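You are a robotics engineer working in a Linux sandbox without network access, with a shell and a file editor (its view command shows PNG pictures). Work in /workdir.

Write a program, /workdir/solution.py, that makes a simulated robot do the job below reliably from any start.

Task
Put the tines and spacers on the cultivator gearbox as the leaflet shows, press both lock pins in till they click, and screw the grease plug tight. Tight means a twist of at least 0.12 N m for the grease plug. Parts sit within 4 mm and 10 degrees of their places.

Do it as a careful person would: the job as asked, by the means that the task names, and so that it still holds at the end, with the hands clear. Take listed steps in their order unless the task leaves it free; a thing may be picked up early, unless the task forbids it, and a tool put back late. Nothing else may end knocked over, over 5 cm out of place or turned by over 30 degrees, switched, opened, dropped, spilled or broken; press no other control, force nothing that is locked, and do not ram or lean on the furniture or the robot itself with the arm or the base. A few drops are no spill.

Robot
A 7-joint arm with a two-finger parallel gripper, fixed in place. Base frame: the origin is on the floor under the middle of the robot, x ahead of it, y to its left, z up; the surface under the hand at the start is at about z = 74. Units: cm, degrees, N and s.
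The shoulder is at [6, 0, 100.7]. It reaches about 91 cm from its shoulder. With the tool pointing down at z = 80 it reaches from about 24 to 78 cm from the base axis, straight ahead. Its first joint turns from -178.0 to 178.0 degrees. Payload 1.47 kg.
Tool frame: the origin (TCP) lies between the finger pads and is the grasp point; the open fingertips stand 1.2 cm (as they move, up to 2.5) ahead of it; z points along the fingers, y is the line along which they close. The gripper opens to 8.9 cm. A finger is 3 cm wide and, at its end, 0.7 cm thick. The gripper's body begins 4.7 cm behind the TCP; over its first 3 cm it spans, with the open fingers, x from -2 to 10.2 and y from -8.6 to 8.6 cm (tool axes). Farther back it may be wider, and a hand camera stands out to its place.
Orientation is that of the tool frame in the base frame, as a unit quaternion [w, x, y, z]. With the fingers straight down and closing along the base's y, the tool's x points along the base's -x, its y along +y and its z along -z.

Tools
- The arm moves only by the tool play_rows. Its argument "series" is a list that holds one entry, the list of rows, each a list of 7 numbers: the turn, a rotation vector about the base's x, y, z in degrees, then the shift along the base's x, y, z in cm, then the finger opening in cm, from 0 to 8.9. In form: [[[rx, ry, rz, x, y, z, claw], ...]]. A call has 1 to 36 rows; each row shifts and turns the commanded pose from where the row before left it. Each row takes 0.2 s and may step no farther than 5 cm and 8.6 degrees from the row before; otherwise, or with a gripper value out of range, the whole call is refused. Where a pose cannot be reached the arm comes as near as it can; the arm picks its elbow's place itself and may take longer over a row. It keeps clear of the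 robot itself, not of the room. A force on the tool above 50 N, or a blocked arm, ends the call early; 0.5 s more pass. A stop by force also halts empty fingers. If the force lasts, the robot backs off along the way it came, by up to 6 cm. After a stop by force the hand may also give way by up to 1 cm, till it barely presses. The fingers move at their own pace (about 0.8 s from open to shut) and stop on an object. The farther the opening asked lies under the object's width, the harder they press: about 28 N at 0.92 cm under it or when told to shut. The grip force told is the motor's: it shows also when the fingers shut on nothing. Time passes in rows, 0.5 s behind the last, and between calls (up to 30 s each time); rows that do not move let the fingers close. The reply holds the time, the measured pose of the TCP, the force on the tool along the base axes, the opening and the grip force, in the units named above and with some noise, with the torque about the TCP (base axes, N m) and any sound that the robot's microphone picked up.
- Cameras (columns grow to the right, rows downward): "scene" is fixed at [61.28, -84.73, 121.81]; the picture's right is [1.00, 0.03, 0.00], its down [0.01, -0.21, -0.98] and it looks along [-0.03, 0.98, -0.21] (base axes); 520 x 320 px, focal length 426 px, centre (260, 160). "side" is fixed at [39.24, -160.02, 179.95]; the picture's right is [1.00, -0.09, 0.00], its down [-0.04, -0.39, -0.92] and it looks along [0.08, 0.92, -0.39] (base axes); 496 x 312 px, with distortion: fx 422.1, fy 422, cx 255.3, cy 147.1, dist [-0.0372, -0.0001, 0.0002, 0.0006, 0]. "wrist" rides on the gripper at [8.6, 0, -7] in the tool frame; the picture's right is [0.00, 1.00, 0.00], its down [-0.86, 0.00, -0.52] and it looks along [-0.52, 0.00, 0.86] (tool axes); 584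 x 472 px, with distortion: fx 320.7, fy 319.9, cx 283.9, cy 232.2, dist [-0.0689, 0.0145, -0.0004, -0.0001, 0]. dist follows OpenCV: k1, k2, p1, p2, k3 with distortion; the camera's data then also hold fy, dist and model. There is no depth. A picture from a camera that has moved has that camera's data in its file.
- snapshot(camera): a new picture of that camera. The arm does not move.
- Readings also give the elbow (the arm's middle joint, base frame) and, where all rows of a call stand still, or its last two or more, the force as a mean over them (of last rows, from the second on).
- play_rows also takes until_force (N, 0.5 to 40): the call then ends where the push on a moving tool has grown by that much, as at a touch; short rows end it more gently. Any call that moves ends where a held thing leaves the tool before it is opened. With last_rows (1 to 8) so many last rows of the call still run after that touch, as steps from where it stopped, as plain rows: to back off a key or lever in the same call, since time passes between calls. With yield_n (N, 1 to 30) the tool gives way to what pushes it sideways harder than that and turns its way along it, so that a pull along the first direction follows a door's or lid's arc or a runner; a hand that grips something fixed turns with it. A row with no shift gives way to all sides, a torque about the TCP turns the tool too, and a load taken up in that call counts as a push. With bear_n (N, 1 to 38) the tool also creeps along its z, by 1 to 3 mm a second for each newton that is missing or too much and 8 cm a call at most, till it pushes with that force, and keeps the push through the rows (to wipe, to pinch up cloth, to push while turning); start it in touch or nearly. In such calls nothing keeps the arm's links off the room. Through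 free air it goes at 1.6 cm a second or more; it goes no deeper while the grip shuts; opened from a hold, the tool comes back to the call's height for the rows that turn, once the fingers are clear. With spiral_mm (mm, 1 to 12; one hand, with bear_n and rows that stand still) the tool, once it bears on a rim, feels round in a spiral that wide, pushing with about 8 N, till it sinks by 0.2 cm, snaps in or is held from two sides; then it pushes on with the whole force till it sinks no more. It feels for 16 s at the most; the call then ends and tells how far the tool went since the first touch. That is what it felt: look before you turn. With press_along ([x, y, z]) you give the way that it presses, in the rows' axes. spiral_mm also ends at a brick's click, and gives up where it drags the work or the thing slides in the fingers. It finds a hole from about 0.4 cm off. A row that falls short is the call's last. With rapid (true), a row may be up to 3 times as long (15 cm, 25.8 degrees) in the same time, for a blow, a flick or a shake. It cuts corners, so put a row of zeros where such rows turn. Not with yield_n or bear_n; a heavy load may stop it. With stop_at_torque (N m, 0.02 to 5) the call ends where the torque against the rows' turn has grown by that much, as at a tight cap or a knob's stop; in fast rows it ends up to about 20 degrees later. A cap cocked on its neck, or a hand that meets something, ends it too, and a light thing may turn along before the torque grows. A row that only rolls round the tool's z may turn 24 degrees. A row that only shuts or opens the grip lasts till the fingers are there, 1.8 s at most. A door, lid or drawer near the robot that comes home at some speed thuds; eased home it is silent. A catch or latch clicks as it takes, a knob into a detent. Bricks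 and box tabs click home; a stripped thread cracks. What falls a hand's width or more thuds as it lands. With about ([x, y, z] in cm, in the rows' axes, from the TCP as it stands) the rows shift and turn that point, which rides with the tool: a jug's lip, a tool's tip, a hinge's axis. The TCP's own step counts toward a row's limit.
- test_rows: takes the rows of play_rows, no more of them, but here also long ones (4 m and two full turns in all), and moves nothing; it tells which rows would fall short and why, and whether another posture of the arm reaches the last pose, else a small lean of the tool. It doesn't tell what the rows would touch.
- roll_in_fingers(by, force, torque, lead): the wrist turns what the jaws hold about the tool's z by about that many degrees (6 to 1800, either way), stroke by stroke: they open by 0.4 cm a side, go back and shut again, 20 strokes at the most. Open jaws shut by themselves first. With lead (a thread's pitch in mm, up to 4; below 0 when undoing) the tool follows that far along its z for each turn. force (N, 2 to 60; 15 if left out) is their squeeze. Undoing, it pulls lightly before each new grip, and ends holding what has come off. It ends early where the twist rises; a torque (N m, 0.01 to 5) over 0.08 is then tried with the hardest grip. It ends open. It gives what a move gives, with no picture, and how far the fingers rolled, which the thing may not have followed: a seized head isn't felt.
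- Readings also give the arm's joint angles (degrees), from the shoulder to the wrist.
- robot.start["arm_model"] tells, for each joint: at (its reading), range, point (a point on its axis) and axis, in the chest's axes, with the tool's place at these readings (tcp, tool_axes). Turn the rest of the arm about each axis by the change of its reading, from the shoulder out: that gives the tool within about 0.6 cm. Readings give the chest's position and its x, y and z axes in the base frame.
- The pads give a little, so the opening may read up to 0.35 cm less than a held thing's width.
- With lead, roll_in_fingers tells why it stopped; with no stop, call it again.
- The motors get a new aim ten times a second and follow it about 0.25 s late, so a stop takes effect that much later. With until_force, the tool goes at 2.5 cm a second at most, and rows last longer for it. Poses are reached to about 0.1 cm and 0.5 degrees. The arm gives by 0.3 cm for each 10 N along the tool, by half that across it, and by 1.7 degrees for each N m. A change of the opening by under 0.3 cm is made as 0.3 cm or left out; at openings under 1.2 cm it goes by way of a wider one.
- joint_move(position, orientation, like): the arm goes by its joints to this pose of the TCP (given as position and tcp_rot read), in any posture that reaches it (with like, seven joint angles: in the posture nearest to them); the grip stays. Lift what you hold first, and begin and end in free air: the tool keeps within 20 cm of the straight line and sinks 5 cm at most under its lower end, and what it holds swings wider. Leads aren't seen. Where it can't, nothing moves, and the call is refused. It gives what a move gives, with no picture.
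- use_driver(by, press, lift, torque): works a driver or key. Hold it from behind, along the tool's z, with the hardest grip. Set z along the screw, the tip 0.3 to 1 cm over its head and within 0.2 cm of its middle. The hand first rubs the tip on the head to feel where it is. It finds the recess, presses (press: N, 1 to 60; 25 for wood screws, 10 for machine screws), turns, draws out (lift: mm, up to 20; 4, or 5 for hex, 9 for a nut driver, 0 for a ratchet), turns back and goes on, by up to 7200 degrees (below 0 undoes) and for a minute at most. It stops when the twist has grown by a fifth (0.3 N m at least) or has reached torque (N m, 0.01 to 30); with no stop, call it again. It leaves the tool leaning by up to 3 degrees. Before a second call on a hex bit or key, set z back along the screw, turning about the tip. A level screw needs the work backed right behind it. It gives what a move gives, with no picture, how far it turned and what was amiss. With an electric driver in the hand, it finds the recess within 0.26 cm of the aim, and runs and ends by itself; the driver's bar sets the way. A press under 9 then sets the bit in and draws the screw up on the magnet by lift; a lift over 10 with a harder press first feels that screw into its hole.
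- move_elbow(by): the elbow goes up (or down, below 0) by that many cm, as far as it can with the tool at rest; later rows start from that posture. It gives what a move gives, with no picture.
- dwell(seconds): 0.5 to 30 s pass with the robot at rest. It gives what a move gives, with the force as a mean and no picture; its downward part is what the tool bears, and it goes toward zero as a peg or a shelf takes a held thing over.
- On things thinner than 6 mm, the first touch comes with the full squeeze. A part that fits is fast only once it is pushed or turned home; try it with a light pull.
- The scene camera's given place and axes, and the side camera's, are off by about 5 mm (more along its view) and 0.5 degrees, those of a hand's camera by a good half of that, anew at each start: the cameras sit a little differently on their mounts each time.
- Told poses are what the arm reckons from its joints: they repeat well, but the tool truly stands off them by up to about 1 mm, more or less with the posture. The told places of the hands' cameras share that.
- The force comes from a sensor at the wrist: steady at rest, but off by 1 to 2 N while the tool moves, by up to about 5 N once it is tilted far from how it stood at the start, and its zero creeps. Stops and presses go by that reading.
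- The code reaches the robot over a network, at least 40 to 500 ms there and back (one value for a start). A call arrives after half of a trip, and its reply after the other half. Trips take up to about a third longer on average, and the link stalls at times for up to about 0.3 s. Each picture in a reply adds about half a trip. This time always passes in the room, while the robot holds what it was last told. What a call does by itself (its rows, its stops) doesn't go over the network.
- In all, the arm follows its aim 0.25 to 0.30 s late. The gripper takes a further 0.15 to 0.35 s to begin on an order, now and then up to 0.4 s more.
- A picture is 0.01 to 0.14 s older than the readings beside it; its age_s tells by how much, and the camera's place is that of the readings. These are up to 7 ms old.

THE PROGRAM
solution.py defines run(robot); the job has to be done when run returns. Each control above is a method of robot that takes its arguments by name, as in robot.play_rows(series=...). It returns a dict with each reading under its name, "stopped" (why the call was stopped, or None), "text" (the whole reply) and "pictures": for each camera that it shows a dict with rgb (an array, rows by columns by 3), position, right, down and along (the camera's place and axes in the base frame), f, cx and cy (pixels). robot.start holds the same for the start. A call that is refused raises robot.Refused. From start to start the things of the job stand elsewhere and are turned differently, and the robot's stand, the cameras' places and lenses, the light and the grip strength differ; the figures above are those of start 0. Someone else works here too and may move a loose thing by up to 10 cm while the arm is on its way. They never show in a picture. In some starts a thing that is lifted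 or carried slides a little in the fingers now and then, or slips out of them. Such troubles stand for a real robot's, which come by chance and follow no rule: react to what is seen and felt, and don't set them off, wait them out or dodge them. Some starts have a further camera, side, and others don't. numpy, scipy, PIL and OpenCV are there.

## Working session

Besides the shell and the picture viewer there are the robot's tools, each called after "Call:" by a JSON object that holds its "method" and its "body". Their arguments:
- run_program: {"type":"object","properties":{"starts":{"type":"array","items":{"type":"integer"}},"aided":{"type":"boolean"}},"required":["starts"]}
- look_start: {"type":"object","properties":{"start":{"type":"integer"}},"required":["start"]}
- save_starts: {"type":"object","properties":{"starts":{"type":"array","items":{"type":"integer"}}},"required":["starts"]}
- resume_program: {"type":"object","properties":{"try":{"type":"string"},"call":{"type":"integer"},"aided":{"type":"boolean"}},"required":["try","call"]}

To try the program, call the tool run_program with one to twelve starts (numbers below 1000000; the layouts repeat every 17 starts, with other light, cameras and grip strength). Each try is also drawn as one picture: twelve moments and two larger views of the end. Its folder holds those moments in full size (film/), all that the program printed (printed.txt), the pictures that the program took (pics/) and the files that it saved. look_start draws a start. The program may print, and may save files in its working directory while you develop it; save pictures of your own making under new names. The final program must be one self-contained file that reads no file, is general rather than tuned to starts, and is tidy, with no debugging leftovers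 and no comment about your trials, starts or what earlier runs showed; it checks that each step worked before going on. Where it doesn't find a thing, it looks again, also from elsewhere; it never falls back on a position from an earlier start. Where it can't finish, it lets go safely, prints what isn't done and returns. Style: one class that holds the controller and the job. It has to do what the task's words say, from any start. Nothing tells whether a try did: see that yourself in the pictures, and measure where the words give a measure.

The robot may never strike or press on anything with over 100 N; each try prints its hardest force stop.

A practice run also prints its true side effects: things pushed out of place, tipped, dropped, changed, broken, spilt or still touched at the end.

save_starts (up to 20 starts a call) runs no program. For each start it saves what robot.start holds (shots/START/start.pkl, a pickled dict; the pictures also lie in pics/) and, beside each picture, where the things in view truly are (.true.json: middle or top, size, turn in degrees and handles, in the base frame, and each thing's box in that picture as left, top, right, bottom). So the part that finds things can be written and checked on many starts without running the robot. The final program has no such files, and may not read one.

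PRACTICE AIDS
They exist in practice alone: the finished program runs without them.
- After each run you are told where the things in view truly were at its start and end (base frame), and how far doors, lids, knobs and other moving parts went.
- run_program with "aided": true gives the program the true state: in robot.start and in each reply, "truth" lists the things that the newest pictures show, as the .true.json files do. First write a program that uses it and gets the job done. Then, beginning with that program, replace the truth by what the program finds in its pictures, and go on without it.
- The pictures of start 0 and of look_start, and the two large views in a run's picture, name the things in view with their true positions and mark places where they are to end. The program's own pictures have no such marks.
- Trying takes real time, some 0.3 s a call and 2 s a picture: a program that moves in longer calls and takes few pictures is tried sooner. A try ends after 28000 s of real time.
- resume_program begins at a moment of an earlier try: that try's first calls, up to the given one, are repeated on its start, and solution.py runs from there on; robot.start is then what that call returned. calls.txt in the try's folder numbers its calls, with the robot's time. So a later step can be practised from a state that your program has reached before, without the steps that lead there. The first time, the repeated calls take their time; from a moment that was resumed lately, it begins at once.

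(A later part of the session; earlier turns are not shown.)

View /workdir/v/s78_late.png

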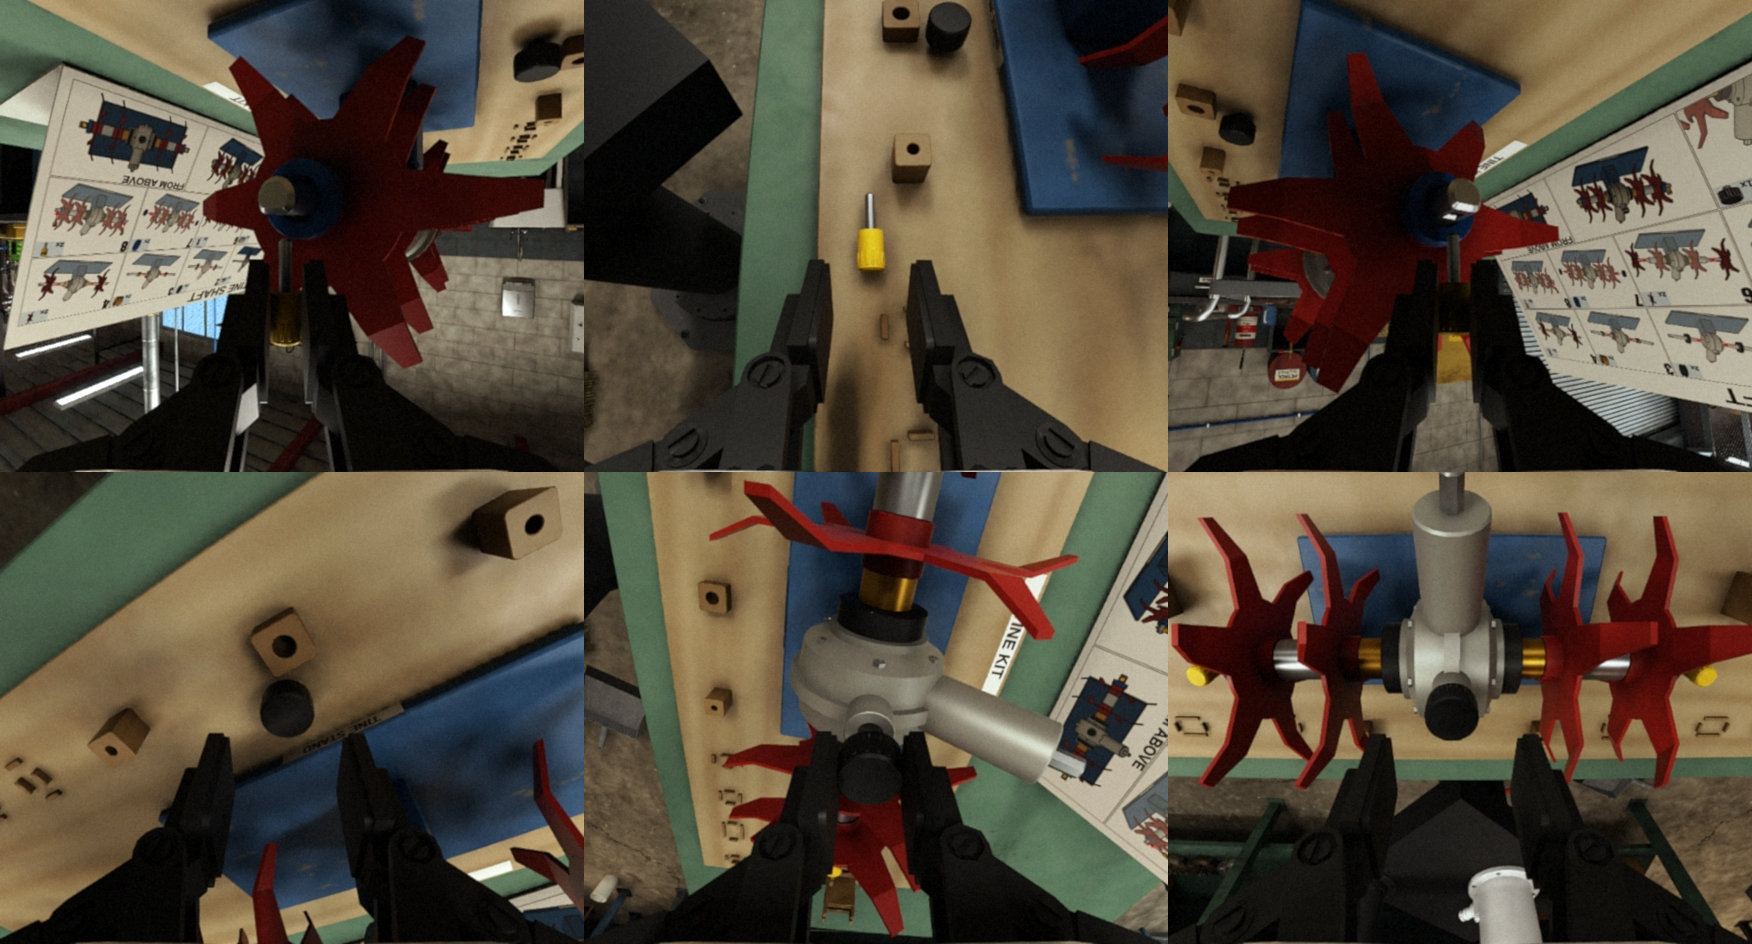

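```bash
cd /workdir && sed -n 1,420p solution.py
```

```text
"""Assemble the cultivator gearbox: caps, spacers, tines and collars, two lock pins, the grease plug.

Lengths are in cm, angles in degrees. All poses are in the board frame: its origin is on the kit
board under the middle of the shaft, x runs along the shaft, y away from the robot, z up.
A pose is a pair (position, rotation matrix). A part's own x is its axis.
"""
from itertools import product
from types import SimpleNamespace

import cv2
import numpy as np
from scipy.optimize import least_squares
from scipy.spatial import ConvexHull, cKDTree
from scipy.spatial.transform import Rotation

X, Y, Z = np.eye(3)
FINGERS_DOWN = np.diag([1.0, -1.0, -1.0])
BOARD_HEIGHT = 75.0
SHAFT_Z, SHAFT_END, SHAFT_FLAT = 11.0, 16.6, 11.7
PIN_X, BOSS_TOP = 15.55, 16.4

# Each kind of part as cylinders (radius, from, to) along its axis; the first one is gripped.
SHAPES = {
    "dust cap": [(2.3, -0.6, 0.6)],
    "short spacer": [(1.35, -0.8, 0.8)],
    "long spacer": [(1.35, -1.5, 1.5)],
    "end collar": [(1.7, -0.5, 0.5)],
    "tine": [(1.45, -1.2, 1.2), (3.97, -0.15, 0.15)],
    "lock pin": [(0.635, -0.95, 0.95), (0.225, 0.95, 3.15)],
    "grease plug": [(1.24, -0.65, 0.65), (0.4, 0.65, 1.55)],
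}
COLOURS = {"dust cap": ["black"], "short spacer": ["brass"], "long spacer": ["steel"], "end collar": ["blue"], "tine": ["red"],
           "lock pin": ["yellow", "steel"], "grease plug": ["black"]}
ALIKE = {"black": ("black", "steel", "wood"), "steel": ("black", "steel", "wood"), "brass": ("brass", "yellow", "wood"),
         "yellow": ("brass", "yellow"), "blue": ("blue",), "red": ("red",)}
# The score from which on a part counts as found.
SURE = {"dust cap": 0.52, "short spacer": 0.4, "long spacer": 0.36, "end collar": 0.52, "tine": 0.35,
        "lock pin": 0.36, "grease plug": 0.55}
BORE = 1.0
# Sections of a tine's arm (radius, half width, sideways bend), and each arm's turn; the flat of its bore faces z.
TINE_ARM = [(3.6, 1.37, 0.0), (6.42, 0.9, 0.0), (8.52, 0.45, 1.1)]
TINE_TURNS = [2.4 + 60 * k for k in range(6)]
PEGS = ("lock pin", "grease plug")
# The leaflet's steps for each side: kind, its middle in the kit, its |x| on the shaft.
STACK = [
    ("dust cap", (18.5, -13, 2.3), 3.6),
    ("short spacer", (24.5, -13, 1.35), 5.0),
    ("tine", (27.5, 2.4, 7.7), 7.0),
    ("long spacer", (31.25, -13, 1.35), 9.7),
    ("tine", (36.5, 2.4, 7.7), 12.4),
    ("end collar", (37.8, -13, 1.7), 14.1),
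]
# The middle of a tine that leans against the front of the inner holder.
LEANING = (26.9, -0.9, 7.4)
# Holes that mark the board's place: middle and half sizes.
HOLES = [((x, 0, SHAFT_FLAT), (0.39, 0.275)) for x in (PIN_X, -PIN_X)] + [((x, -13, 2.4), (0.3, 0.3)) for x in (10, -10)]
HOLES += [((0, 0, BOSS_TOP), (0.55, 0.55)), ((0, -13, 1.3), (0.54, 0.54))]
# What stands fixed: boxes (middle, half sizes) and rods (from, to, radius).
HOLDERS = [((x, 2.4, 3.8), (1.05, 1.85, 3.8)) for x in (27.5, -27.5, 36.5, -36.5)]
BOXES = [((0, 0, 4), (2.2, 2.4, 3.2)), ((0, -13, 0.6), (1.1, 1.1, 0.65))]
BOXES += [((x, -13, 1.2), (0.85, 0.85, 1.15)) for x in (10, -10)] + HOLDERS
CRADLES = [((side * x + dx, y + dy, 0.2), half) for kind, (x, y, _), _ in STACK if kind != "tine" for side in (1, -1)
           for radius, _, end in SHAPES[kind] for s in (1, -1)
           for dx, dy, half in ((s * (end + 0.25), 0, (0.15, 0.6, 0.2)), (0, s * (0.7 + 0.37 * radius), (end, 0.2, 0.2)))]
RODS = [((-2.4, 0, SHAFT_Z), (2.4, 0, SHAFT_Z), 4.2), ((-3, 0, SHAFT_Z), (3, 0, SHAFT_Z), 1.8),
        ((-SHAFT_END, 0, SHAFT_Z), (SHAFT_END, 0, SHAFT_Z), 0.9), ((0, 0, 14), (0, 0, BOSS_TOP), 1.1),
        ((0, 2.5, 12.7), (0, 7.6, 16.1), 1.75), ((0, 7.6, 16.1), (0, 9.3, 17.3), 0.6)]
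# Places of the tool and the angles of hand() from which the kit is surveyed, and further ones for a search.
SURVEY = [((0, -12, 36), (90, -31, 0)), ((-14, -11, 25), (90, -31, 0)), ((-12, -8, 25), (180, -10, 20)),
          ((14, -11, 25), (90, -31, 0)), ((12, -8, 25), (0, -10, 20))]
SEARCH = SURVEY + [((side * x, y, 25), (90, tilt, 0))
                   for x, y, tilt in ((32, -14, -31), (13, 3, -31), (30, -2, -40)) for side in (1, -1)]
# How far a pose is in doubt along and about three axes: lying on a level, anyhow, and between the fingers.
ON_LEVEL = np.array([1, 1, 0.01, 0.1, 0.1, 25])
ANYHOW = np.array([0.8, 0.8, 0.8, 12, 12, 20])
IN_HAND = np.array([0.3, 0.06, 0.6, 1, 9, 1])


def turn(axis, degrees):
    return Rotation.from_rotvec(np.multiply(axis, degrees), degrees=True).as_matrix()


def rotvec(R):
    return Rotation.from_matrix(R).as_rotvec(degrees=True)


def unit(v):
    return v / (np.linalg.norm(v, axis=-1, keepdims=True) + 1e-12)


def angle(a, b):
    return np.degrees(np.arccos(np.clip(np.dot(a, b), -1, 1)))


def frame_along(axis):
    """A rotation whose x is the axis and whose y is level."""
    y = unit(np.cross(Z, axis)) if abs(axis[2]) < 0.999 else unit(Y - axis * axis[1])
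    return np.column_stack([axis, y, np.cross(axis, y)])


def hand(heading, tilt=0.0, roll=0.0):
    """Fingers down with the camera's side at the heading; then leant to that side, and to the robot."""
    return turn(X, roll) @ turn(Z, heading) @ turn(Y, tilt) @ FINGERS_DOWN


def fingertip(opening):
    """How far the fingertips stand ahead of the TCP."""
    return np.sqrt(30.25 - (opening / 2 - 0.9) ** 2) - 2.99


def between(a, b, count):
    """That many poses in even steps after pose a, the last one being b."""
    swing = rotvec(b[1] @ a[1].T)
    return [(a[0] + (b[0] - a[0]) * t, turn(swing, t) @ a[1]) for t in np.arange(1, count + 1) / count]


def steps_between(a, b, length, degrees):
    return int(np.ceil(max(np.linalg.norm(b[0] - a[0]) / length, np.linalg.norm(rotvec(b[1] @ a[1].T)) / degrees, 1)))


def grid(*ranges, step):
    axes = [np.linspace(lo, hi, int(np.ceil((hi - lo) / step)) + 1) for lo, hi in ranges]
    return np.stack(np.meshgrid(*axes, indexing="ij"), -1).reshape(-1, len(ranges))


def cylinder_points(radius, start, end, step=0.35):
    """Points on the surface of a cylinder along x."""
    profile = [(x, radius) for x in grid((start, end), step=step)[:, 0]]
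    profile += [(x, r) for x in (start, end) for r in np.arange(radius - step, 0, -step)]
    rings = []
    for x, r in profile:
        t = np.linspace(0, 2 * np.pi, max(6, int(2 * np.pi * r / step)), endpoint=False)
        rings.append(np.column_stack([np.full_like(t, x), r * np.cos(t), r * np.sin(t)]))
    return np.vstack(rings)


def prism(radius, start, end, sides=20):
    t = np.arange(sides) * 2 * np.pi / sides
    return np.array([(x, radius * np.cos(a), radius * np.sin(a)) for x in (start, end) for a in t])


def part_pieces(kind):
    """The corners of the convex pieces that make up a part."""
    pieces = [prism(*piece) for piece in SHAPES[kind]]
    if kind == "tine":
        for k, degrees in enumerate(TINE_TURNS):
            for span in (TINE_ARM[:2], TINE_ARM[1:]):
                corners = [(face * 0.15 - bend * (-1) ** k, r, edge * half) for r, half, bend in span
                           for edge, face in ((-1, -1), (-1, 1), (1, 1), (1, -1))]
                pieces.append(corners @ turn(X, degrees).T)
    return pieces


def part_points(kind):
    points = [cylinder_points(*piece) for piece in SHAPES[kind]]
    for corners in part_pieces(kind)[len(points):]:
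        for section in np.linspace(corners[:4], corners[4:], 7):
            points += list(np.linspace(section[:2], section[:1:-1], 5))
    return np.vstack(points)


def seen_edges(kind, eye):
    """Points on the rims and outlines of a part that an eye sees, and the edges' directions, all in the part's frame."""
    pieces, points, along = SHAPES[kind][:1 if kind == "tine" else 2], [], []
    bores = [] if kind in PEGS else [(BORE, *pieces[0][1:])]
    for radius, start, end in pieces + bores:
        t = np.linspace(0, 2 * np.pi, int(8 + 16 * radius), endpoint=False)
        points += [np.column_stack([0 * t + x, radius * np.cos(t), radius * np.sin(t)]) for x in (start, end)]
        along += [np.column_stack([0 * t, -np.sin(t), np.cos(t)])] * 2
    for (radius, start, end), side in ((piece, side) for piece in pieces for side in (1, -1) if np.hypot(*eye[1:]) > piece[0]):
        t = np.arctan2(eye[2], eye[1]) + side * np.arccos(radius / np.hypot(*eye[1:]))
        x = np.arange(start + 0.15, end - 0.1, 0.25)
        points.append(np.column_stack([x, 0 * x + radius * np.cos(t), 0 * x + radius * np.sin(t)]))
        along.append(np.tile(X, (len(x), 1)))
    plates = part_pieces(kind)[len(pieces):]
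    for corners in plates[1:]:
        for start, shares in ((corners[:4], (0.2, 0.5, 0.8)), (np.roll(corners[4:], 1, axis=0), (0.3, 0.7))):
            points += [start + t * (corners[4:] - start) for t in shares]
            along += [unit(corners[4:] - start)] * len(shares)
    points, along = np.vstack(points), np.vstack(along)
    sight = points[:, None] + unit(eye - points)[:, None] * np.geomspace(0.1, 5, 24)[:, None]
    x, r = sight[..., 0], np.hypot(sight[..., 1], sight[..., 2])
    solid = np.any([(r < radius - 0.005) & (x > start) & (x < end) for radius, start, end in pieces], axis=0)
    seen = ~(solid & (r > BORE * len(bores))).any(1)
    for planes in (ConvexHull(corners).equations for corners in plates):
        out, rate = points @ planes[:, :3].T + planes[:, 3] + 0.01, unit(eye - points) @ planes[:, :3].T + 1e-9
        seen &= np.where(rate < 0, -out / rate, 0).max(1) > np.where(rate > 0, -out / rate, 99).min(1)
    return points[seen], along[seen]


def fixed_points():
    points = []
    for middle, half in BOXES + CRADLES:
        box = grid(*[(-h, h) for h in half], step=0.4)
        points.append(middle + box[(abs(box) > np.array(half) - 0.01).any(1)])
    for start, end, radius in RODS:
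        axis = np.subtract(end, start)
        points.append(start + cylinder_points(radius, 0, np.linalg.norm(axis), 0.5) @ frame_along(unit(axis)).T)
    for x, y, z in ((41, -18, 0), (41, 14, 0), (13, -7, 1), (13, 7, 1)):
        points.append(grid((-x, x), (y, y), (z, z), step=0.4))
    leaflet = grid((-28, 24), (22, 22), (-1, 26), step=2.0)
    leaflet[:, 1] += 0.45 * leaflet[:, 2]
    return np.vstack(points + [leaflet])


def fixtures():
    """What stands fixed, as convex pieces with their colours."""
    pieces = [(middle + grid(*[(-h, h) for h in half], step=20), "wood") for middle, half in BOXES]
    pieces += [(start + prism(radius, 0, np.linalg.norm(axis)) @ frame_along(unit(axis)).T, "steel")
               for start, end, radius in RODS for axis in [np.subtract(end, start)]]
    plate, label = grid((-13.1, 13.1), (-7.1, 7.1), (0, 1), step=30), grid((-6.7, 6.7), (11.3, 13.5), (0, 0), step=30)
    return pieces + [(plate, "blue"), (pieces[0][0], "blue"), (label, "steel")]


def resting_turns(kind):
    """For each way in which a ring or a peg may come to rest, rotations all round."""
    leans = {"lock pin": (0, -90), "grease plug": (0, 43, 90, -90)}.get(kind, (0, 90))
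    headings = range(0, 360 if kind in PEGS else 180, 30)
    return [[turn(Z, heading) @ turn(Y, lean) for heading in (headings if abs(lean) < 90 else [0])] for lean in leans]


def floor_height(points):
    """The height of the plug's seat, the gearbox's foot plate, the board or the table under each point."""
    x, y = np.abs(points[..., 0]), points[..., 1]
    levels = [(np.hypot(x, y) < 0.55, BOSS_TOP - 0.4), (np.hypot(x, y) < 1.1, BOSS_TOP),
              ((x < 13) & (abs(y) < 7), 1.0), ((x < 41) & (y > -18) & (y < 14), 0.0)]
    return np.select(*zip(*levels), -1.0)


def set_down(points, pose):
    """The pose let down, or lifted, till the part with these points touches what it is over."""
    placed = pose[0] + points @ pose[1].T
    return pose[0] - (placed[:, 2] - floor_height(placed)).min() * Z, pose[1]


def settled(points, pose):
    """The pose tipped a little, to where the part lies lowest."""
    across = frame_along(pose[1][:, 0])[:, 1]
    for tips in (np.arange(-15, 16, 3), np.arange(-2, 2.1, 0.5)):
        pose = min((set_down(points, (pose[0], turn(across, tip) @ pose[1])) for tip in tips), key=lambda tipped: tipped[0][2])
    return pose


def sunk(points):
    """How deep the points reach into the fixed blocks."""
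    return max((half - abs(points - middle)).min(1).max() for middle, half in BOXES)


def new_hold(at, R, width, back=4.0):
    """A part's pose (at, R) in the tool frame, the fingers' opening, and how far the hand stands back before and after."""
    return SimpleNamespace(at=np.array(at), R=R, width=width, back=back)


def backed_off(pose, hold):
    return pose[0] - hold.back * pose[1][:, 2], pose[1]


def round_hold(kind, slant, corner, along, beyond, piece=0):
    """A hold on a cylinder whose axis makes an angle with the fingers. The point of the fingertips' edge
    at x = corner lies that far along the axis, and beyond it."""
    R, width = turn(Y, slant - 90), 2 * SHAPES[kind][piece][0]
    return new_hold((corner, 0, fingertip(width)) - R @ (along, 0, beyond), R, width)


def round_holds(kind):
    """The holds that a ring or a peg can be fitted with, and those that only serve to move it."""
    radius, start, end = SHAPES[kind][0]
    reach = min(radius - 0.16, max(0.8, 0.6 * radius), 1.1)
    standing = [(slant, 1.5, min(end - 0.15, 0.8), beyond) for slant, beyond in ((45, 0), (35, -0.15), (55, 0.15))]
    upright = [(0, corner, min(end - 0.12, 0.8), 0) for corner in (0, 0.8)] + [(18, 1.5, min(end - 0.12, 0.8), -0.6)]
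    if kind == "lock pin":
        fitting = [(slant, -1.5, along, reach) for along in (-0.25, 0.25) for slant in (45, 60, 35)] + upright[:1]
        others = [(90, 0, along, reach) for along in (0, 0.9, -0.9, 1.6, -1.6)]
        tilted = ((15, 0.8), (15, 0), (15, 1.6), (30, 0.4), (45, 0.2), (23, 0.2), (35, 0.1), (40, 0.1), (52, 0.1))
        others += [(90 + s * tilt, 1.5 * s, s * along, reach) for tilt, along in tilted for s in (1, -1)]
        others += [(*grip, reach, 1) for grip in ((90, 0, 2.9), (90, 0, 3.5), (75, -1.5, 1.6), (75, -1.5, 2.1), (60, -1.5, 1.9),
                                                  (45, -1.5, 2.4), (105, 1.5, 4.0), (120, 1.5, 3.2))]
    elif kind == "grease plug":
        fitting = upright + [(45, -1.5, -0.3, 1.05), (60, -1.5, -0.2, 0.9), (35, -1.5, -0.6, 1.05), (40, 1.5, 0.9, -0.3)]
        others = [(90, 0, along, beyond) for beyond in (reach, 0.35) for along in (0, 1.1, -1.1)]
        others += [(90 + s * tilt, 1.5 * s, s * 0.4, 0.9) for tilt in (20, 40) for s in (1, -1)]
        others += [(135, -1.5, -0.5, 0), (180, 0, -0.5, 0)]
    else:
        fitting = [(80 if kind == "end collar" else 90, 1.5, min(end - 0.15, 0.4), reach)] + standing
        others = [(90, 0, 0, reach), (65, -1.5, -0.3, reach), (62, 1.5, end - 0.15, -0.2), (55, 1.5, end - 0.15, -0.5)]
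        others += upright
    fitting, others = ([round_hold(kind, *grip) for grip in grips] for grips in (fitting, others))
    if kind in PEGS:
        length = SHAPES[kind][1][2] - start
        others += [new_hold((x, -start - length / 2, fingertip(length) - beyond), turn(Z, 90), length)
                   for x, beyond in ((0, reach), (1.0, reach), (-1.0, reach), (1.05, reach - 0.2), (-1.05, reach - 0.2))]
    return fitting, others


def tine_holds():
    """A tine is fitted pinched by its disc, between two arms. A fallen one is moved by an arm's tip or by its hub."""
    fitting = [new_hold((-5 * np.sin(np.radians(lean)), 0, fingertip(0.3) + 1.85), hand(90, -lean - gap).T, 0.3, 8.0)
               for gap in (0, 60, -60, 120, -120, 180) for lean in (0, 10, -10, 19, -19)]
    others = []
    for lean, depth in ((0, 0.9), (20, 0.85), (-20, 0.85), (40, 0.45), (-40, 0.45)):
        for corners, degrees in zip(part_pieces("tine")[3::2], TINE_TURNS):
            inward, across = unit(corners[:4].mean(0) - corners[4:].mean(0)), turn(X, degrees) @ Z
            R = turn(Y, lean) @ np.array([across, np.cross(inward, across), inward])
            others.append(new_hold((fingertip(0.3) - depth) * Z - R @ corners.mean(0), R, 0.3))
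    for stub in (round_hold("tine", *grip) for grip in ((0, 0, -0.27, 0), (25, 1.5, -0.27, -0.35), (45, 1.5, -0.27, 0))):
        others += [new_hold(stub.at, stub.R @ turn(X, spin) @ turn(Z, face), stub.width)
                   for spin in range(0, 360, 30) for face in (0, 180)]
    return fitting, others


def part_holds(kind):
    """The ways to hold a part, with the camera on either side, each with a cost."""
    (fitting, others), points = tine_holds() if kind == "tine" else round_holds(kind), part_points(kind)
    holds = [SimpleNamespace(at=flip @ hold.at, R=flip @ hold.R, width=hold.width, back=hold.back, fitting=n < len(fitting),
                             cost=1.5 * np.sqrt(n / len(fitting + others)))
             for n, hold in enumerate(fitting + others) for flip in (np.eye(3), turn(Z, 180))]
    return [hold for hold in holds if hand_gap(hold.at + points @ hold.R.T, hold.width + 0.5).min() > 0]


def hand_gap(points, opening):
    """Distance of points, given in the tool frame, from the fingers, the hand and its camera."""
    x, y, z = points[:, 0], abs(points[:, 1]), points[:, 2]
    back, half = fingertip(opening) - z, opening / 2
    outer = half + np.interp(back, [0, 3.2, 5.6], [0.7, 1.5, 4.15])
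    finger = np.maximum.reduce([abs(x) - 1.5, half - y, y - outer, -back, back - 10])
    body = np.maximum.reduce([abs(x) - np.interp(-z, [7.4, 7.7, 10], [2, 4, 4.3]), y - 5.3, z + 4.7, -z - 29,
                              (abs(x) + y) / np.sqrt(2) - np.interp(-z, [15, 18], [5.3, 6.8])])
    camera = np.maximum.reduce([abs(x - 6.3) - 4.1, y - 4.5, z + 5.8, -z - 12])
    return np.minimum.reduce([finger, body, camera])


def hand_corners(opening):
    """The outermost points of the hand in the tool frame."""
    half, tip = opening / 2, fingertip(opening)
    rims = [(x, y, z) for x in (-1.5, 0, 1.5) for y, z in ((half, tip), (half + 0.7, tip), (half + 4.15, tip - 5.6))]
    rims += [(10.4, 4.5, -5.8), (10.4, 4.5, -12), (-4, 4.3, -7.7), (-4.3, 4.3, -10)]
    return np.vstack([rims, np.multiply(rims, (1, -1, 1))])


def finger_pieces(opening):
    """The fingers, their links and the palm as convex pieces in the tool frame."""
    half, tip = opening / 2, fingertip(opening)
    pad = [(x, y, tip - back) for x in (-1.5, 1.5) for y, back in ((half, 0), (half + 0.7, 0), (half, 5), (half + 1.6, 3.2))]
    link = [(x, y, z) for x in (-1.6, 1.6)
            for y, z in ((half + 0.3, tip - 4), (half + 1.9, tip - 4), (half + 3, tip - 5.8), (6, -7), (1, -7))]
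    palm = grid((-2.2, 2.2), (-6, 6), (-8, -5.2), step=20)
    return [np.multiply(piece, (1, side, 1)) for piece in (pad, link) for side in (1, -1)] + [palm]


def fill(mask, pixels, value=1):
    """Paint the convex hull of the pixels."""
    cv2.fillConvexPoly(mask, cv2.convexHull(np.int32(np.clip(pixels, -4000, 4000) * 16)), value, cv2.LINE_8, 4)


def likeness(tone, colour):
    """How much each pixel, as logarithms relative to the board's wood, looks like a colour: -1 to 1."""
    light, red, blue = tone.mean(2), tone[..., 0] - tone[..., 1], tone[..., 2] - tone[..., 1]
    grey = np.minimum.reduce([(red + 0.25) / 0.06, (0.4 - red) / 0.1, (0.42 - blue) / 0.08, (blue + 0.3) / 0.1])
    if colour == "black":
        light = light - np.clip(cv2.morphologyEx(light, cv2.MORPH_CLOSE, np.ones((71, 71))), -0.9, 0)
        vote = np.minimum.reduce([grey, (-0.55 - light) / 0.2, np.maximum((blue - red - 0.05) / 0.1, (-0.95 - light) / 0.25)])
    elif colour == "steel":
        least, most = -np.clip((light + 1.2) / 0.5, 0, 1), np.clip((light + 1.7) / 0.7, 0.1, 1)
        vote = np.minimum(grey, np.clip((blue - red - 0.14) / 0.08, least, most))
    elif colour == "red":
        vote = np.minimum((red - np.interp(light, [-2.6, -1.8], [0.2, 0.5])) / 0.2, (blue + 0.4) / 0.1)
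        vote = np.maximum(vote, np.minimum(-(light + 2.6) / 0.5, 0))
    elif colour in ("blue", "deep blue"):
        vote = np.minimum((blue - 0.36) / 0.1, (blue - red - (0.6 if colour == "blue" else 1.25)) / 0.15)
    else:
        least = 0.33 if colour == "brass" else np.interp(light, [-2, -1.3], [0.35, 0.7])
        vote = np.minimum((-blue - least) / 0.15, (0.7 - red) / 0.1)
    return np.clip(vote, -1, 1).astype(np.float32)


class Assembler:
    """Drives the arm, looks through its cameras and does the job."""

    def __init__(self, robot):
        self.robot, self.reply = robot, robot.start
        self.opening = min(robot.start["width"], 8.9)
        self.heard = ""
        self.origin, self.axes = np.array([0, 0, BOARD_HEIGHT]), np.eye(3)
        self.mount = np.zeros(6)
        self.read_arm_model(robot.start)
        self.fixed, self.fixtures = fixed_points(), fixtures()
        self.points = {kind: part_points(kind) for kind in SHAPES}
        self.pieces = {kind: part_pieces(kind) for kind in SHAPES}
        self.holds = {kind: part_holds(kind) for kind in SHAPES}
        self.wood = np.full(3, 150.0)
        self.held, self.knocked = None, False
        self.parts = [self.new_part(kind, side, (side * x, 0, SHAFT_Z), (np.multiply(place, (side, 1, 1)), np.eye(3)))
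                      for kind, place, x in STACK for side in (1, -1)]
        self.parts += [self.new_part("lock pin", side, (side * PIN_X, 0, SHAFT_FLAT + 0.95)) for side in (1, -1)]
        self.parts += [self.new_part("grease plug", 0, (0, 0, BOSS_TOP + 1.15))]

    @staticmethod
    def new_part(kind, side, seat, home=None):
        """A part meets its shaft or hole at mouth, and goes the way from there to its seat.

        pose is where it lies (None if unknown), last where it was before that, hold how the fingers have it,
        missed the tool's poses in which they did not get it, examined whether it was seen from near and from two sides."""
        if kind in PEGS:
            way, mouth = -Z, (*seat[:2], (SHAFT_FLAT if side else BOSS_TOP) + SHAPES[kind][1][2])
        else:
            way, mouth = -side * X, (side * (SHAFT_END + SHAPES[kind][0][2]), *seat[1:])
        return SimpleNamespace(name={1: "right ", -1: "left ", 0: ""}[side] + kind, kind=kind, side=side, way=way,
                               mouth=np.array(mouth), seat=np.array(seat), home=home, pose=home, last=home,
                               hold=None, missed=[], moves=0, examined=False, mounted=False, done=False)

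    # ---------------------------------------------------------------- the arm

    def read_arm_model(self, start):
        model, chest = start["arm_model"], np.array(start["chest axes"]).T
        self.joint_zero, self.joint_range = np.array(model["at"]), np.array(model["range"])
        self.joint_points = np.array(model["point"]) @ chest.T + start["chest position"]
        self.joint_axes = unit(np.array(model["axis"]) @ chest.T)
        self.tool_zero = (chest @ model["tcp"] + start["chest position"],
                          Rotation.from_matrix(chest @ np.array(model["tool_axes"]).T).as_matrix())
```

Call:
{"method": "run_program", "body": {"starts": [88,89,90,91,92,93,94,95,96,97]}}

```text
start 88: the program ran to its end; ended at 773 s after 378 calls; force stops 0; side effects: none; picture: runs/040_start88/film.png
truly, at the start (base frame, cm): dust cap middle [22.0, 41.1, 77.3], turned -135.0 degrees; short spacer middle [17.7, 45.3, 76.3], turned -135.0 degrees; star tine middle [26.5, 58.3, 82.7], turned 45.0 degrees; long spacer middle [13.0, 50.0, 76.3], turned -135.0 degrees; star tine middle [20.1, 64.7, 82.7], turned 45.0 degrees; end collar middle [8.3, 54.7, 76.7], turned -135.0 degrees; dust cap middle [48.1, 14.9, 77.3], turned -135.0 degrees; short spacer middle [52.4, 10.7, 76.3], turned -135.0 degrees; star tine middle [65.4, 19.4, 82.7], turned 45.0 degrees; long spacer middle [57.1, 5.9, 76.3], turned -135.0 degrees; star tine middle [71.7, 13.1, 82.7], turned 45.0 degrees; end collar middle [61.8, 1.3, 76.7], turned -135.0 degrees; lock pin middle [29.8, 21.7, 74.7], turned 3.0 degrees; lock pin middle [41.2, 17.3, 75.6], turned 93.0 degrees; grease plug middle [37.3, 21.4, 76.1], turned 10.0 degrees; cultivator gearbox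 middle [45.2, 38.2, 83.6], turned -45.0 degrees
truly, at the end (base frame, cm): dust cap middle [41.7, 39.7, 85.9], turned -135.0 degrees; short spacer middle [40.6, 40.7, 85.9], turned 45.0 degrees; star tine middle [39.2, 42.1, 85.9], turned 45.0 degrees; long spacer middle [37.3, 44.0, 85.9], turned -135.0 degrees; star tine middle [35.4, 45.9, 85.9], turned 45.0 degrees; end collar middle [34.2, 47.1, 85.9], turned -135.0 degrees; dust cap middle [46.8, 34.6, 85.9], turned -135.0 degrees; short spacer middle [47.7, 33.6, 85.9], turned -135.0 degrees; star tine middle [49.2, 32.2, 85.9], turned -135.0 degrees; long spacer middle [51.0, 30.3, 85.9], turned 45.0 degrees; star tine middle [53.0, 28.4, 85.9], turned -135.0 degrees; end collar middle [54.2, 27.2, 85.9], turned -135.0 degrees; lock pin middle [33.2, 48.1, 86.5], turned -124.0 degrees; lock pin middle [55.2, 26.2, 86.5], turned -104.0 degrees; grease plug middle [44.2, 37.2, 91.7], turned 22.0 degrees; cultivator gearbox middle [45.3, 38.2, 83.6], turned -45.0 degrees
All parts are on, both pins clicked and the plug is tight.

start 89: the program ran to its end; ended at 744 s after 373 calls; force stops 1, the hardest at 59 N; side effects: none; picture: runs/040_start89/film.png
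truly, at the start (base frame, cm): dust cap middle [25.5, 44.6, 77.3], turned -135.0 degrees; short spacer middle [21.2, 48.8, 76.3], turned -135.0 degrees; star tine middle [30.0, 61.8, 82.7], turned 45.0 degrees; long spacer middle [16.5, 53.6, 76.3], turned -135.0 degrees; star tine middle [23.6, 68.2, 82.7], turned 45.0 degrees; end collar middle [11.8, 58.2, 76.7], turned -135.0 degrees; dust cap middle [51.7, 18.5, 77.3], turned -135.0 degrees; short spacer middle [55.9, 14.2, 76.3], turned -135.0 degrees; star tine middle [68.9, 23.0, 82.7], turned 45.0 degrees; long spacer middle [60.6, 9.5, 76.3], turned -135.0 degrees; star tine middle [75.3, 16.6, 82.7], turned 45.0 degrees; end collar middle [65.3, 4.8, 76.7], turned -135.0 degrees; lock pin middle [35.4, 39.2, 75.6], turned -29.0 degrees; lock pin middle [47.7, 26.5, 75.6], turned 79.0 degrees; grease plug middle [38.0, 25.6, 76.1], turned 78.0 degrees; cultivator gearbox middle [48.8, 41.7, 83.6], turned -45.0 degrees
truly, at the end (base frame, cm): dust cap middle [45.2, 43.2, 85.9], turned -135.0 degrees; short spacer middle [44.2, 44.2, 85.9], turned -135.0 degrees; star tine middle [42.8, 45.6, 85.9], turned -135.0 degrees; long spacer middle [40.9, 47.5, 85.9], turned -135.0 degrees; star tine middle [39.0, 49.5, 85.9], turned -135.0 degrees; end collar middle [37.7, 50.7, 85.9], turned -135.0 degrees; dust cap middle [50.3, 38.2, 85.9], turned -135.0 degrees; short spacer middle [51.3, 37.2, 85.9], turned -135.0 degrees; star tine middle [52.7, 35.7, 85.9], turned 45.0 degrees; long spacer middle [54.6, 33.8, 85.9], turned 45.0 degrees; star tine middle [56.5, 31.9, 85.9], turned 45.0 degrees; end collar middle [57.7, 30.7, 85.9], turned -135.0 degrees; lock pin middle [36.7, 51.7, 86.5], turned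 143.0 degrees; lock pin middle [58.7, 29.7, 86.5], turned -64.0 degrees; grease plug middle [47.7, 40.7, 91.7], turned 160.0 degrees; cultivator gearbox middle [48.8, 41.7, 83.6], turned -45.0 degrees
All parts are on, both pins clicked and the plug is tight.

start 90: the program ran to its end; ended at 923 s after 434 calls; force stops 0; side effects: none; picture: runs/040_start90/film.png
truly, at the start (base frame, cm): dust cap middle [32.6, 44.6, 77.3], turned -135.0 degrees; short spacer middle [28.3, 48.8, 76.3], turned -135.0 degrees; star tine middle [37.1, 61.8, 82.7], turned 45.0 degrees; long spacer middle [23.6, 53.6, 76.3], turned -135.0 degrees; star tine middle [30.7, 68.2, 82.7], turned 45.0 degrees; end collar middle [18.9, 58.2, 76.7], turned -135.0 degrees; dust cap middle [58.7, 18.5, 77.3], turned -135.0 degrees; short spacer middle [63.0, 14.2, 76.3], turned -135.0 degrees; star tine middle [76.0, 23.0, 82.7], turned 45.0 degrees; long spacer middle [67.7, 9.5, 76.3], turned -135.0 degrees; star tine middle [82.3, 16.6, 82.7], turned 45.0 degrees; end collar middle [72.4, 4.8, 76.7], turned -135.0 degrees; lock pin middle [38.2, 26.6, 74.7], turned 28.0 degrees; lock pin middle [49.4, 31.9, 75.6], turned 11.0 degrees; grease plug middle [48.3, 26.8, 76.1], turned 40.0 degrees
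truly, at the end (base frame, cm): dust cap middle [52.2, 43.2, 85.9], turned -135.0 degrees; short spacer middle [51.3, 44.2, 85.9], turned -135.0 degrees; star tine middle [49.8, 45.6, 85.9], turned 45.0 degrees; long spacer middle [47.9, 47.6, 85.9], turned -135.0 degrees; star tine middle [46.0, 49.5, 85.9], turned -135.0 degrees; end collar middle [44.8, 50.7, 85.9], turned 45.0 degrees; dust cap middle [57.3, 38.2, 85.9], turned -135.0 degrees; short spacer middle [58.3, 37.2, 85.9], turned -135.0 degrees; star tine middle [59.7, 35.7, 85.9], turned 45.0 degrees; long spacer middle [61.7, 33.8, 85.9], turned 45.0 degrees; star tine middle [63.5, 31.9, 85.9], turned 45.0 degrees; end collar middle [64.7, 30.7, 85.9], turned 45.0 degrees; lock pin middle [43.8, 51.7, 86.5], turned 127.0 degrees; lock pin middle [65.8, 29.7, 86.5], turned -70.0 degrees; grease plug middle [54.8, 40.7, 91.7], turned 44.0 degrees; cultivator gearbox middle [55.8, 41.7, 83.6], turned -45.0 degrees
left end collar: it slipped out of the fingers
left end collar: it slipped out of the fingers
All parts are on, both pins clicked and the plug is tight.

start 91: the program ran to its end; ended at 731 s after 376 calls; force stops 0; side effects: none; picture: runs/040_start91/film.png
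truly, at the start (base frame, cm): dust cap middle [29.0, 41.1, 77.3], turned -135.0 degrees; short spacer middle [24.8, 45.3, 76.3], turned -135.0 degrees; star tine middle [33.5, 58.3, 82.7], turned 45.0 degrees; long spacer middle [20.0, 50.0, 76.3], turned -135.0 degrees; star tine middle [27.2, 64.7, 82.7], turned 45.0 degrees; end collar middle [15.4, 54.7, 76.7], turned -135.0 degrees; dust cap middle [55.2, 14.9, 77.3], turned -135.0 degrees; short spacer middle [59.4, 10.7, 76.3], turned -135.0 degrees; star tine middle [72.4, 19.4, 82.7], turned 45.0 degrees; long spacer middle [64.2, 5.9, 76.3], turned -135.0 degrees; star tine middle [78.8, 13.1, 82.7], turned 45.0 degrees; end collar middle [68.8, 1.3, 76.7], turned -135.0 degrees; lock pin middle [37.1, 29.9, 75.6], turned 81.0 degrees; lock pin middle [51.7, 20.5, 75.6], turned 124.0 degrees; grease plug middle [40.8, 22.9, 76.1], turned -178.0 degrees; cultivator gearbox middle [52.3, 38.2, 83.6], turned -45.0 degrees
truly, at the end (base frame, cm): dust cap middle [48.7, 39.7, 85.9], turned -135.0 degrees; short spacer middle [47.7, 40.7, 85.9], turned -135.0 degrees; star tine middle [46.3, 42.1, 85.9], turned 45.0 degrees; long spacer middle [44.4, 44.0, 85.9], turned -135.0 degrees; star tine middle [42.5, 45.9, 85.9], turned -135.0 degrees; end collar middle [41.3, 47.1, 85.9], turned -135.0 degrees; dust cap middle [53.8, 34.6, 85.9], turned 45.0 degrees; short spacer middle [54.8, 33.6, 85.9], turned -135.0 degrees; star tine middle [56.2, 32.2, 85.9], turned -135.0 degrees; long spacer middle [58.1, 30.3, 85.9], turned 45.0 degrees; star tine middle [60.0, 28.4, 85.9], turned 45.0 degrees; end collar middle [61.2, 27.2, 85.9], turned -135.0 degrees; lock pin middle [40.3, 48.1, 86.5], turned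 153.0 degrees; lock pin middle [62.2, 26.2, 86.5], turned -61.0 degrees; grease plug middle [51.3, 37.1, 91.7], turned -134.0 degrees; cultivator gearbox middle [52.3, 38.2, 83.6], turned -45.0 degrees
All parts are on, both pins clicked and the plug is tight.

start 92: the program ran to its end; ended at 870 s after 434 calls; force stops 1, the hardest at 57 N; side effects: none; picture: runs/040_start92/film.png
truly, at the start (base frame, cm): dust cap middle [22.0, 55.2, 77.3], turned -135.0 degrees; short spacer middle [17.7, 59.4, 76.3], turned -135.0 degrees; star tine middle [26.4, 72.4, 82.7], turned 45.0 degrees; long spacer middle [13.0, 64.2, 76.3], turned -135.0 degrees; star tine middle [20.1, 78.8, 82.7], turned 45.0 degrees; end collar middle [8.3, 68.9, 76.7], turned -135.0 degrees; dust cap middle [48.1, 29.1, 77.3], turned -135.0 degrees; short spacer middle [52.4, 24.8, 76.3], turned -135.0 degrees; star tine middle [65.4, 33.6, 82.7], turned 45.0 degrees; long spacer middle [57.1, 20.1, 76.3], turned -135.0 degrees; star tine middle [71.7, 27.2, 82.7], turned 45.0 degrees; end collar middle [61.8, 15.4, 76.7], turned -135.0 degrees; lock pin middle [26.7, 44.3, 75.6], turned 29.0 degrees; grease plug middle [37.2, 39.8, 76.1], turned 114.0 degrees
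truly, at the end (base frame, cm): dust cap middle [41.6, 53.8, 85.9], turned 45.0 degrees; short spacer middle [40.6, 54.8, 85.9], turned 45.0 degrees; star tine middle [39.2, 56.2, 85.9], turned -135.0 degrees; long spacer middle [37.3, 58.1, 85.9], turned 45.0 degrees; star tine middle [35.4, 60.0, 85.9], turned 45.0 degrees; end collar middle [34.2, 61.3, 85.9], turned 45.0 degrees; dust cap middle [46.7, 48.8, 85.9], turned -135.0 degrees; short spacer middle [47.7, 47.8, 85.9], turned -135.0 degrees; star tine middle [49.2, 46.4, 85.9], turned -135.0 degrees; long spacer middle [51.1, 44.4, 85.9], turned 45.0 degrees; star tine middle [53.0, 42.5, 85.9], turned 45.0 degrees; end collar middle [54.2, 41.4, 85.9], turned -135.0 degrees; lock pin middle [33.2, 62.3, 86.5], turned 165.0 degrees; lock pin middle [55.2, 40.3, 86.5], turned -46.0 degrees; grease plug middle [44.2, 51.3, 91.7], turned 136.0 degrees; cultivator gearbox middle [45.3, 52.4, 83.6], turned -45.0 degrees
right lock pin: the fingers closed to 0.32 cm, they do not have it
All parts are on, both pins clicked and the plug is tight.

start 93: the program ran to its end; ended at 805 s after 378 calls; force stops 0; side effects: none; picture: runs/040_start93/film.png
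truly, at the start (base frame, cm): dust cap middle [11.4, 51.7, 77.3], turned -135.0 degrees; short spacer middle [7.1, 55.9, 76.3], turned -135.0 degrees; star tine middle [15.9, 68.9, 82.7], turned 45.0 degrees; long spacer middle [2.4, 60.6, 76.3], turned -135.0 degrees; star tine middle [9.5, 75.3, 82.7], turned 45.0 degrees; end collar middle [-2.3, 65.3, 76.7], turned -135.0 degrees; dust cap middle [37.5, 25.5, 77.3], turned -135.0 degrees; short spacer middle [41.8, 21.3, 76.3], turned -135.0 degrees; star tine middle [54.8, 30.0, 82.7], turned 45.0 degrees; long spacer middle [46.5, 16.5, 76.3], turned -135.0 degrees; star tine middle [61.1, 23.6, 82.7], turned 45.0 degrees; end collar middle [51.2, 11.9, 76.7], turned -135.0 degrees; lock pin middle [12.8, 41.9, 75.0], turned -99.0 degrees; lock pin middle [32.8, 34.2, 75.6], turned 97.0 degrees; grease plug middle [21.9, 36.2, 76.1], turned 144.0 degrees
truly, at the end (base frame, cm): dust cap middle [31.1, 50.3, 85.9], turned -135.0 degrees; short spacer middle [30.1, 51.3, 85.9], turned -135.0 degrees; star tine middle [28.7, 52.7, 85.9], turned -135.0 degrees; long spacer middle [26.8, 54.6, 85.9], turned -135.0 degrees; star tine middle [24.8, 56.5, 85.9], turned 45.0 degrees; end collar middle [23.6, 57.8, 85.9], turned -135.0 degrees; dust cap middle [36.2, 45.2, 85.9], turned -135.0 degrees; short spacer middle [37.2, 44.2, 85.9], turned -135.0 degrees; star tine middle [38.5, 42.8, 85.9], turned 45.0 degrees; long spacer middle [40.5, 40.9, 85.9], turned -135.0 degrees; star tine middle [42.4, 39.0, 85.9], turned -135.0 degrees; lock pin middle [44.6, 36.8, 86.5], turned -46.0 degrees; grease plug middle [33.6, 47.8, 91.7], turned 67.0 degrees; cultivator gearbox middle [34.7, 48.8, 83.6], turned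 -45.0 degrees; tine kit board middle [32.2, 46.3, 78.3], turned -45.0 degrees; tine leaflet middle [53.8, 72.1, 87.3], turned -62.0 degrees
All parts are on, both pins clicked and the plug is tight.

start 94: the program ran to its end; ended at 886 s after 426 calls; force stops 0; side effects: none; picture: runs/040_start94/film.png
truly, at the start (base frame, cm): dust cap middle [14.9, 41.1, 77.3], turned -135.0 degrees; short spacer middle [10.7, 45.3, 76.3], turned -135.0 degrees; star tine middle [19.4, 58.3, 82.7], turned 45.0 degrees; long spacer middle [5.9, 50.0, 76.3], turned -135.0 degrees; star tine middle [13.0, 64.7, 82.7], turned 45.0 degrees; end collar middle [1.2, 54.7, 76.7], turned -135.0 degrees; dust cap middle [41.1, 14.9, 77.3], turned -135.0 degrees; short spacer middle [45.3, 10.7, 76.3], turned -135.0 degrees; star tine middle [58.3, 19.4, 82.7], turned 45.0 degrees; long spacer middle [50.0, 5.9, 76.3], turned -135.0 degrees; star tine middle [64.7, 13.0, 82.7], turned 45.0 degrees; end collar middle [54.7, 1.2, 76.7], turned -135.0 degrees; lock pin middle [17.2, 31.5, 75.6], turned 79.0 degrees; lock pin middle [29.1, 21.2, 75.6], turned 27.0 degrees; grease plug middle [38.9, 20.9, 76.1], turned 22.0 degrees
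truly, at the end (base frame, cm): dust cap middle [34.6, 39.7, 85.9], turned 45.0 degrees; short spacer middle [33.6, 40.7, 85.9], turned 45.0 degrees; star tine middle [32.2, 42.1, 85.9], turned -135.0 degrees; long spacer middle [30.2, 44.0, 85.9], turned -135.0 degrees; star tine middle [28.4, 45.9, 85.9], turned -135.0 degrees; end collar middle [27.2, 47.1, 85.9], turned -135.0 degrees; dust cap middle [39.7, 34.6, 85.9], turned -135.0 degrees; short spacer middle [40.7, 33.6, 85.9], turned 45.0 degrees; star tine middle [42.1, 32.2, 85.9], turned 45.0 degrees; long spacer middle [44.0, 30.2, 85.9], turned 45.0 degrees; star tine middle [45.9, 28.3, 85.9], turned 45.0 degrees; end collar middle [47.1, 27.2, 85.9], turned -135.0 degrees; lock pin middle [26.1, 48.1, 86.5], turned 124.0 degrees; lock pin middle [48.1, 26.1, 86.5], turned -169.0 degrees; grease plug middle [37.1, 37.1, 91.7], turned 155.0 degrees; cultivator gearbox middle [38.2, 38.2, 83.6], turned -45.0 degrees
left tine: it slipped out of the fingers
All parts are on, both pins clicked and the plug is tight.

start 95: the program ran to its end; ended at 750 s after 344 calls; force stops 0; side effects: none; picture: runs/040_start95/film.png
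truly, at the start (base frame, cm): dust cap middle [11.4, 44.6, 77.3], turned -135.0 degrees; short spacer middle [7.1, 48.8, 76.3], turned -135.0 degrees; star tine middle [15.9, 61.8, 82.7], turned 45.0 degrees; long spacer middle [2.4, 53.6, 76.3], turned -135.0 degrees; star tine middle [9.5, 68.2, 82.7], turned 45.0 degrees; end collar middle [-2.3, 58.2, 76.7], turned -135.0 degrees; dust cap middle [37.5, 18.4, 77.3], turned -135.0 degrees; short spacer middle [41.8, 14.2, 76.3], turned -135.0 degrees; star tine middle [54.8, 22.9, 82.7], turned 45.0 degrees; long spacer middle [46.5, 9.4, 76.3], turned -135.0 degrees; star tine middle [61.1, 16.6, 82.7], turned 45.0 degrees; end collar middle [51.2, 4.8, 76.7], turned -135.0 degrees; lock pin middle [19.2, 34.4, 75.6], turned 87.0 degrees; lock pin middle [27.3, 25.2, 75.6], turned 5.0 degrees; grease plug middle [27.3, 32.4, 76.1], turned -98.0 degrees; cultivator gearbox middle [34.7, 41.7, 83.6], turned -45.0 degrees
truly, at the end (base frame, cm): dust cap middle [31.1, 43.2, 85.9], turned -135.0 degrees; short spacer middle [30.1, 44.2, 85.9], turned -135.0 degrees; star tine middle [28.6, 45.6, 85.9], turned 45.0 degrees; long spacer middle [26.8, 47.5, 85.9], turned -135.0 degrees; star tine middle [24.8, 49.4, 85.9], turned 45.0 degrees; end collar middle [23.6, 50.7, 85.9], turned -135.0 degrees; dust cap middle [36.1, 38.1, 85.9], turned 45.0 degrees; short spacer middle [37.1, 37.2, 85.9], turned -135.0 degrees; star tine middle [38.5, 35.7, 85.9], turned 45.0 degrees; long spacer middle [40.5, 33.8, 85.9], turned -135.0 degrees; star tine middle [42.4, 31.9, 85.9], turned -135.0 degrees; grease plug middle [33.6, 40.7, 91.7], turned -145.0 degrees; cultivator gearbox middle [34.7, 41.7, 83.6],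 turned -45.0 degrees; tine kit board middle [32.2, 39.3, 78.3], turned -45.0 degrees; tine leaflet middle [49.4, 66.7, 87.3], turned -42.0 degrees
All parts are on, both pins clicked and the plug is tight.

start 96: the program ran to its end; ended at 716 s after 354 calls; force stops 0; side effects: none; picture: runs/040_start96/film.png
truly, at the start (base frame, cm): dust cap middle [11.3, 44.6, 77.3], turned -135.0 degrees; star tine middle [15.8, 61.8, 82.7], turned 45.0 degrees; star tine middle [9.5, 68.2, 82.7], turned 45.0 degrees; dust cap middle [37.5, 18.5, 77.3], turned -135.0 degrees; short spacer middle [41.8, 14.2, 76.3], turned -135.0 degrees; star tine middle [54.7, 23.0, 82.7], turned 45.0 degrees; long spacer middle [46.5, 9.5, 76.3], turned -135.0 degrees; star tine middle [61.1, 16.6, 82.7], turned 45.0 degrees; end collar middle [51.2, 4.8, 76.7], turned -135.0 degrees; lock pin middle [23.4, 37.7, 75.7], turned 164.0 degrees; lock pin middle [25.5, 29.6, 75.6], turned 89.0 degrees; grease plug middle [28.2, 21.2, 76.1], turned 111.0 degrees; cultivator gearbox middle [34.6, 41.7, 83.6], turned -45.0 degrees; tine kit board middle [32.2, 39.3, 78.3], turned -45.0 degrees
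truly, at the end (base frame, cm): dust cap middle [31.0, 43.2, 85.9], turned -135.0 degrees; short spacer middle [30.1, 44.2, 85.9], turned -135.0 degrees; star tine middle [28.6, 45.6, 85.9], turned -135.0 degrees; long spacer middle [26.7, 47.5, 85.9], turned -135.0 degrees; star tine middle [24.8, 49.4, 85.9], turned 45.0 degrees; end collar middle [23.6, 50.7, 85.9], turned -135.0 degrees; dust cap middle [36.1, 38.1, 85.9], turned 45.0 degrees; short spacer middle [37.1, 37.2, 85.9], turned -135.0 degrees; star tine middle [38.6, 35.8, 85.9], turned -135.0 degrees; long spacer middle [40.5, 33.8, 85.9], turned -135.0 degrees; star tine middle [42.4, 31.9, 85.9], turned -135.0 degrees; grease plug middle [33.6, 40.7, 91.7], turned 61.0 degrees; cultivator gearbox middle [34.6, 41.7, 83.6], turned -45.0 degrees; tine kit board middle [32.2, 39.3, 78.3], turned -45.0 degrees; tine leaflet middle [61.7, 55.5, 87.3], turned -40.0 degrees
All parts are on, both pins clicked and the plug is tight.

start 97: the program ran to its end; ended at 849 s after 394 calls; force stops 0; side effects: none; picture: runs/040_start97/film.png
truly, at the start (base frame, cm): dust cap middle [32.6, 44.6, 77.3], turned -135.0 degrees; short spacer middle [28.3, 48.8, 76.3], turned -135.0 degrees; star tine middle [37.1, 61.8, 82.7], turned 45.0 degrees; long spacer middle [23.6, 53.6, 76.3], turned -135.0 degrees; star tine middle [30.7, 68.2, 82.7], turned 45.0 degrees; end collar middle [18.9, 58.2, 76.7], turned -135.0 degrees; dust cap middle [58.7, 18.5, 77.3], turned -135.0 degrees; short spacer middle [63.0, 14.2, 76.3], turned -135.0 degrees; star tine middle [76.0, 23.0, 82.7], turned 45.0 degrees; long spacer middle [67.7, 9.5, 76.3], turned -135.0 degrees; star tine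 middle [82.3, 16.6, 82.7], turned 45.0 degrees; end collar middle [72.4, 4.8, 76.7], turned -135.0 degrees; lock pin middle [43.5, 38.8, 75.6], turned 97.0 degrees; lock pin middle [56.1, 24.7, 75.6], turned 5.0 degrees; grease plug middle [49.3, 30.1, 76.2], turned 63.0 degrees
truly, at the end (base frame, cm): dust cap middle [52.3, 43.2, 85.9], turned -135.0 degrees; short spacer middle [51.3, 44.2, 85.9], turned -135.0 degrees; star tine middle [49.8, 45.6, 85.9], turned -135.0 degrees; long spacer middle [47.9, 47.6, 85.9], turned -135.0 degrees; star tine middle [46.0, 49.4, 85.9], turned 45.0 degrees; end collar middle [44.8, 50.7, 85.9], turned -135.0 degrees; dust cap middle [57.3, 38.2, 85.9], turned -135.0 degrees; short spacer middle [58.3, 37.1, 85.9], turned 45.0 degrees; star tine middle [59.7, 35.7, 85.9], turned 45.0 degrees; long spacer middle [61.6, 33.8, 85.9], turned 45.0 degrees; star tine middle [63.5, 31.9, 85.9], turned 45.0 degrees; end collar middle [64.8, 30.7, 85.9], turned 45.0 degrees; lock pin middle [43.8, 51.7, 86.5], turned -33.0 degrees; lock pin middle [65.8, 29.7, 86.5], turned -85.0 degrees; grease plug middle [54.8, 40.7, 91.7], turned 99.0 degrees; cultivator gearbox middle [55.8, 41.7, 83.6], turned -45.0 degrees
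All parts are on, both pins clicked and the plug is tight.
```

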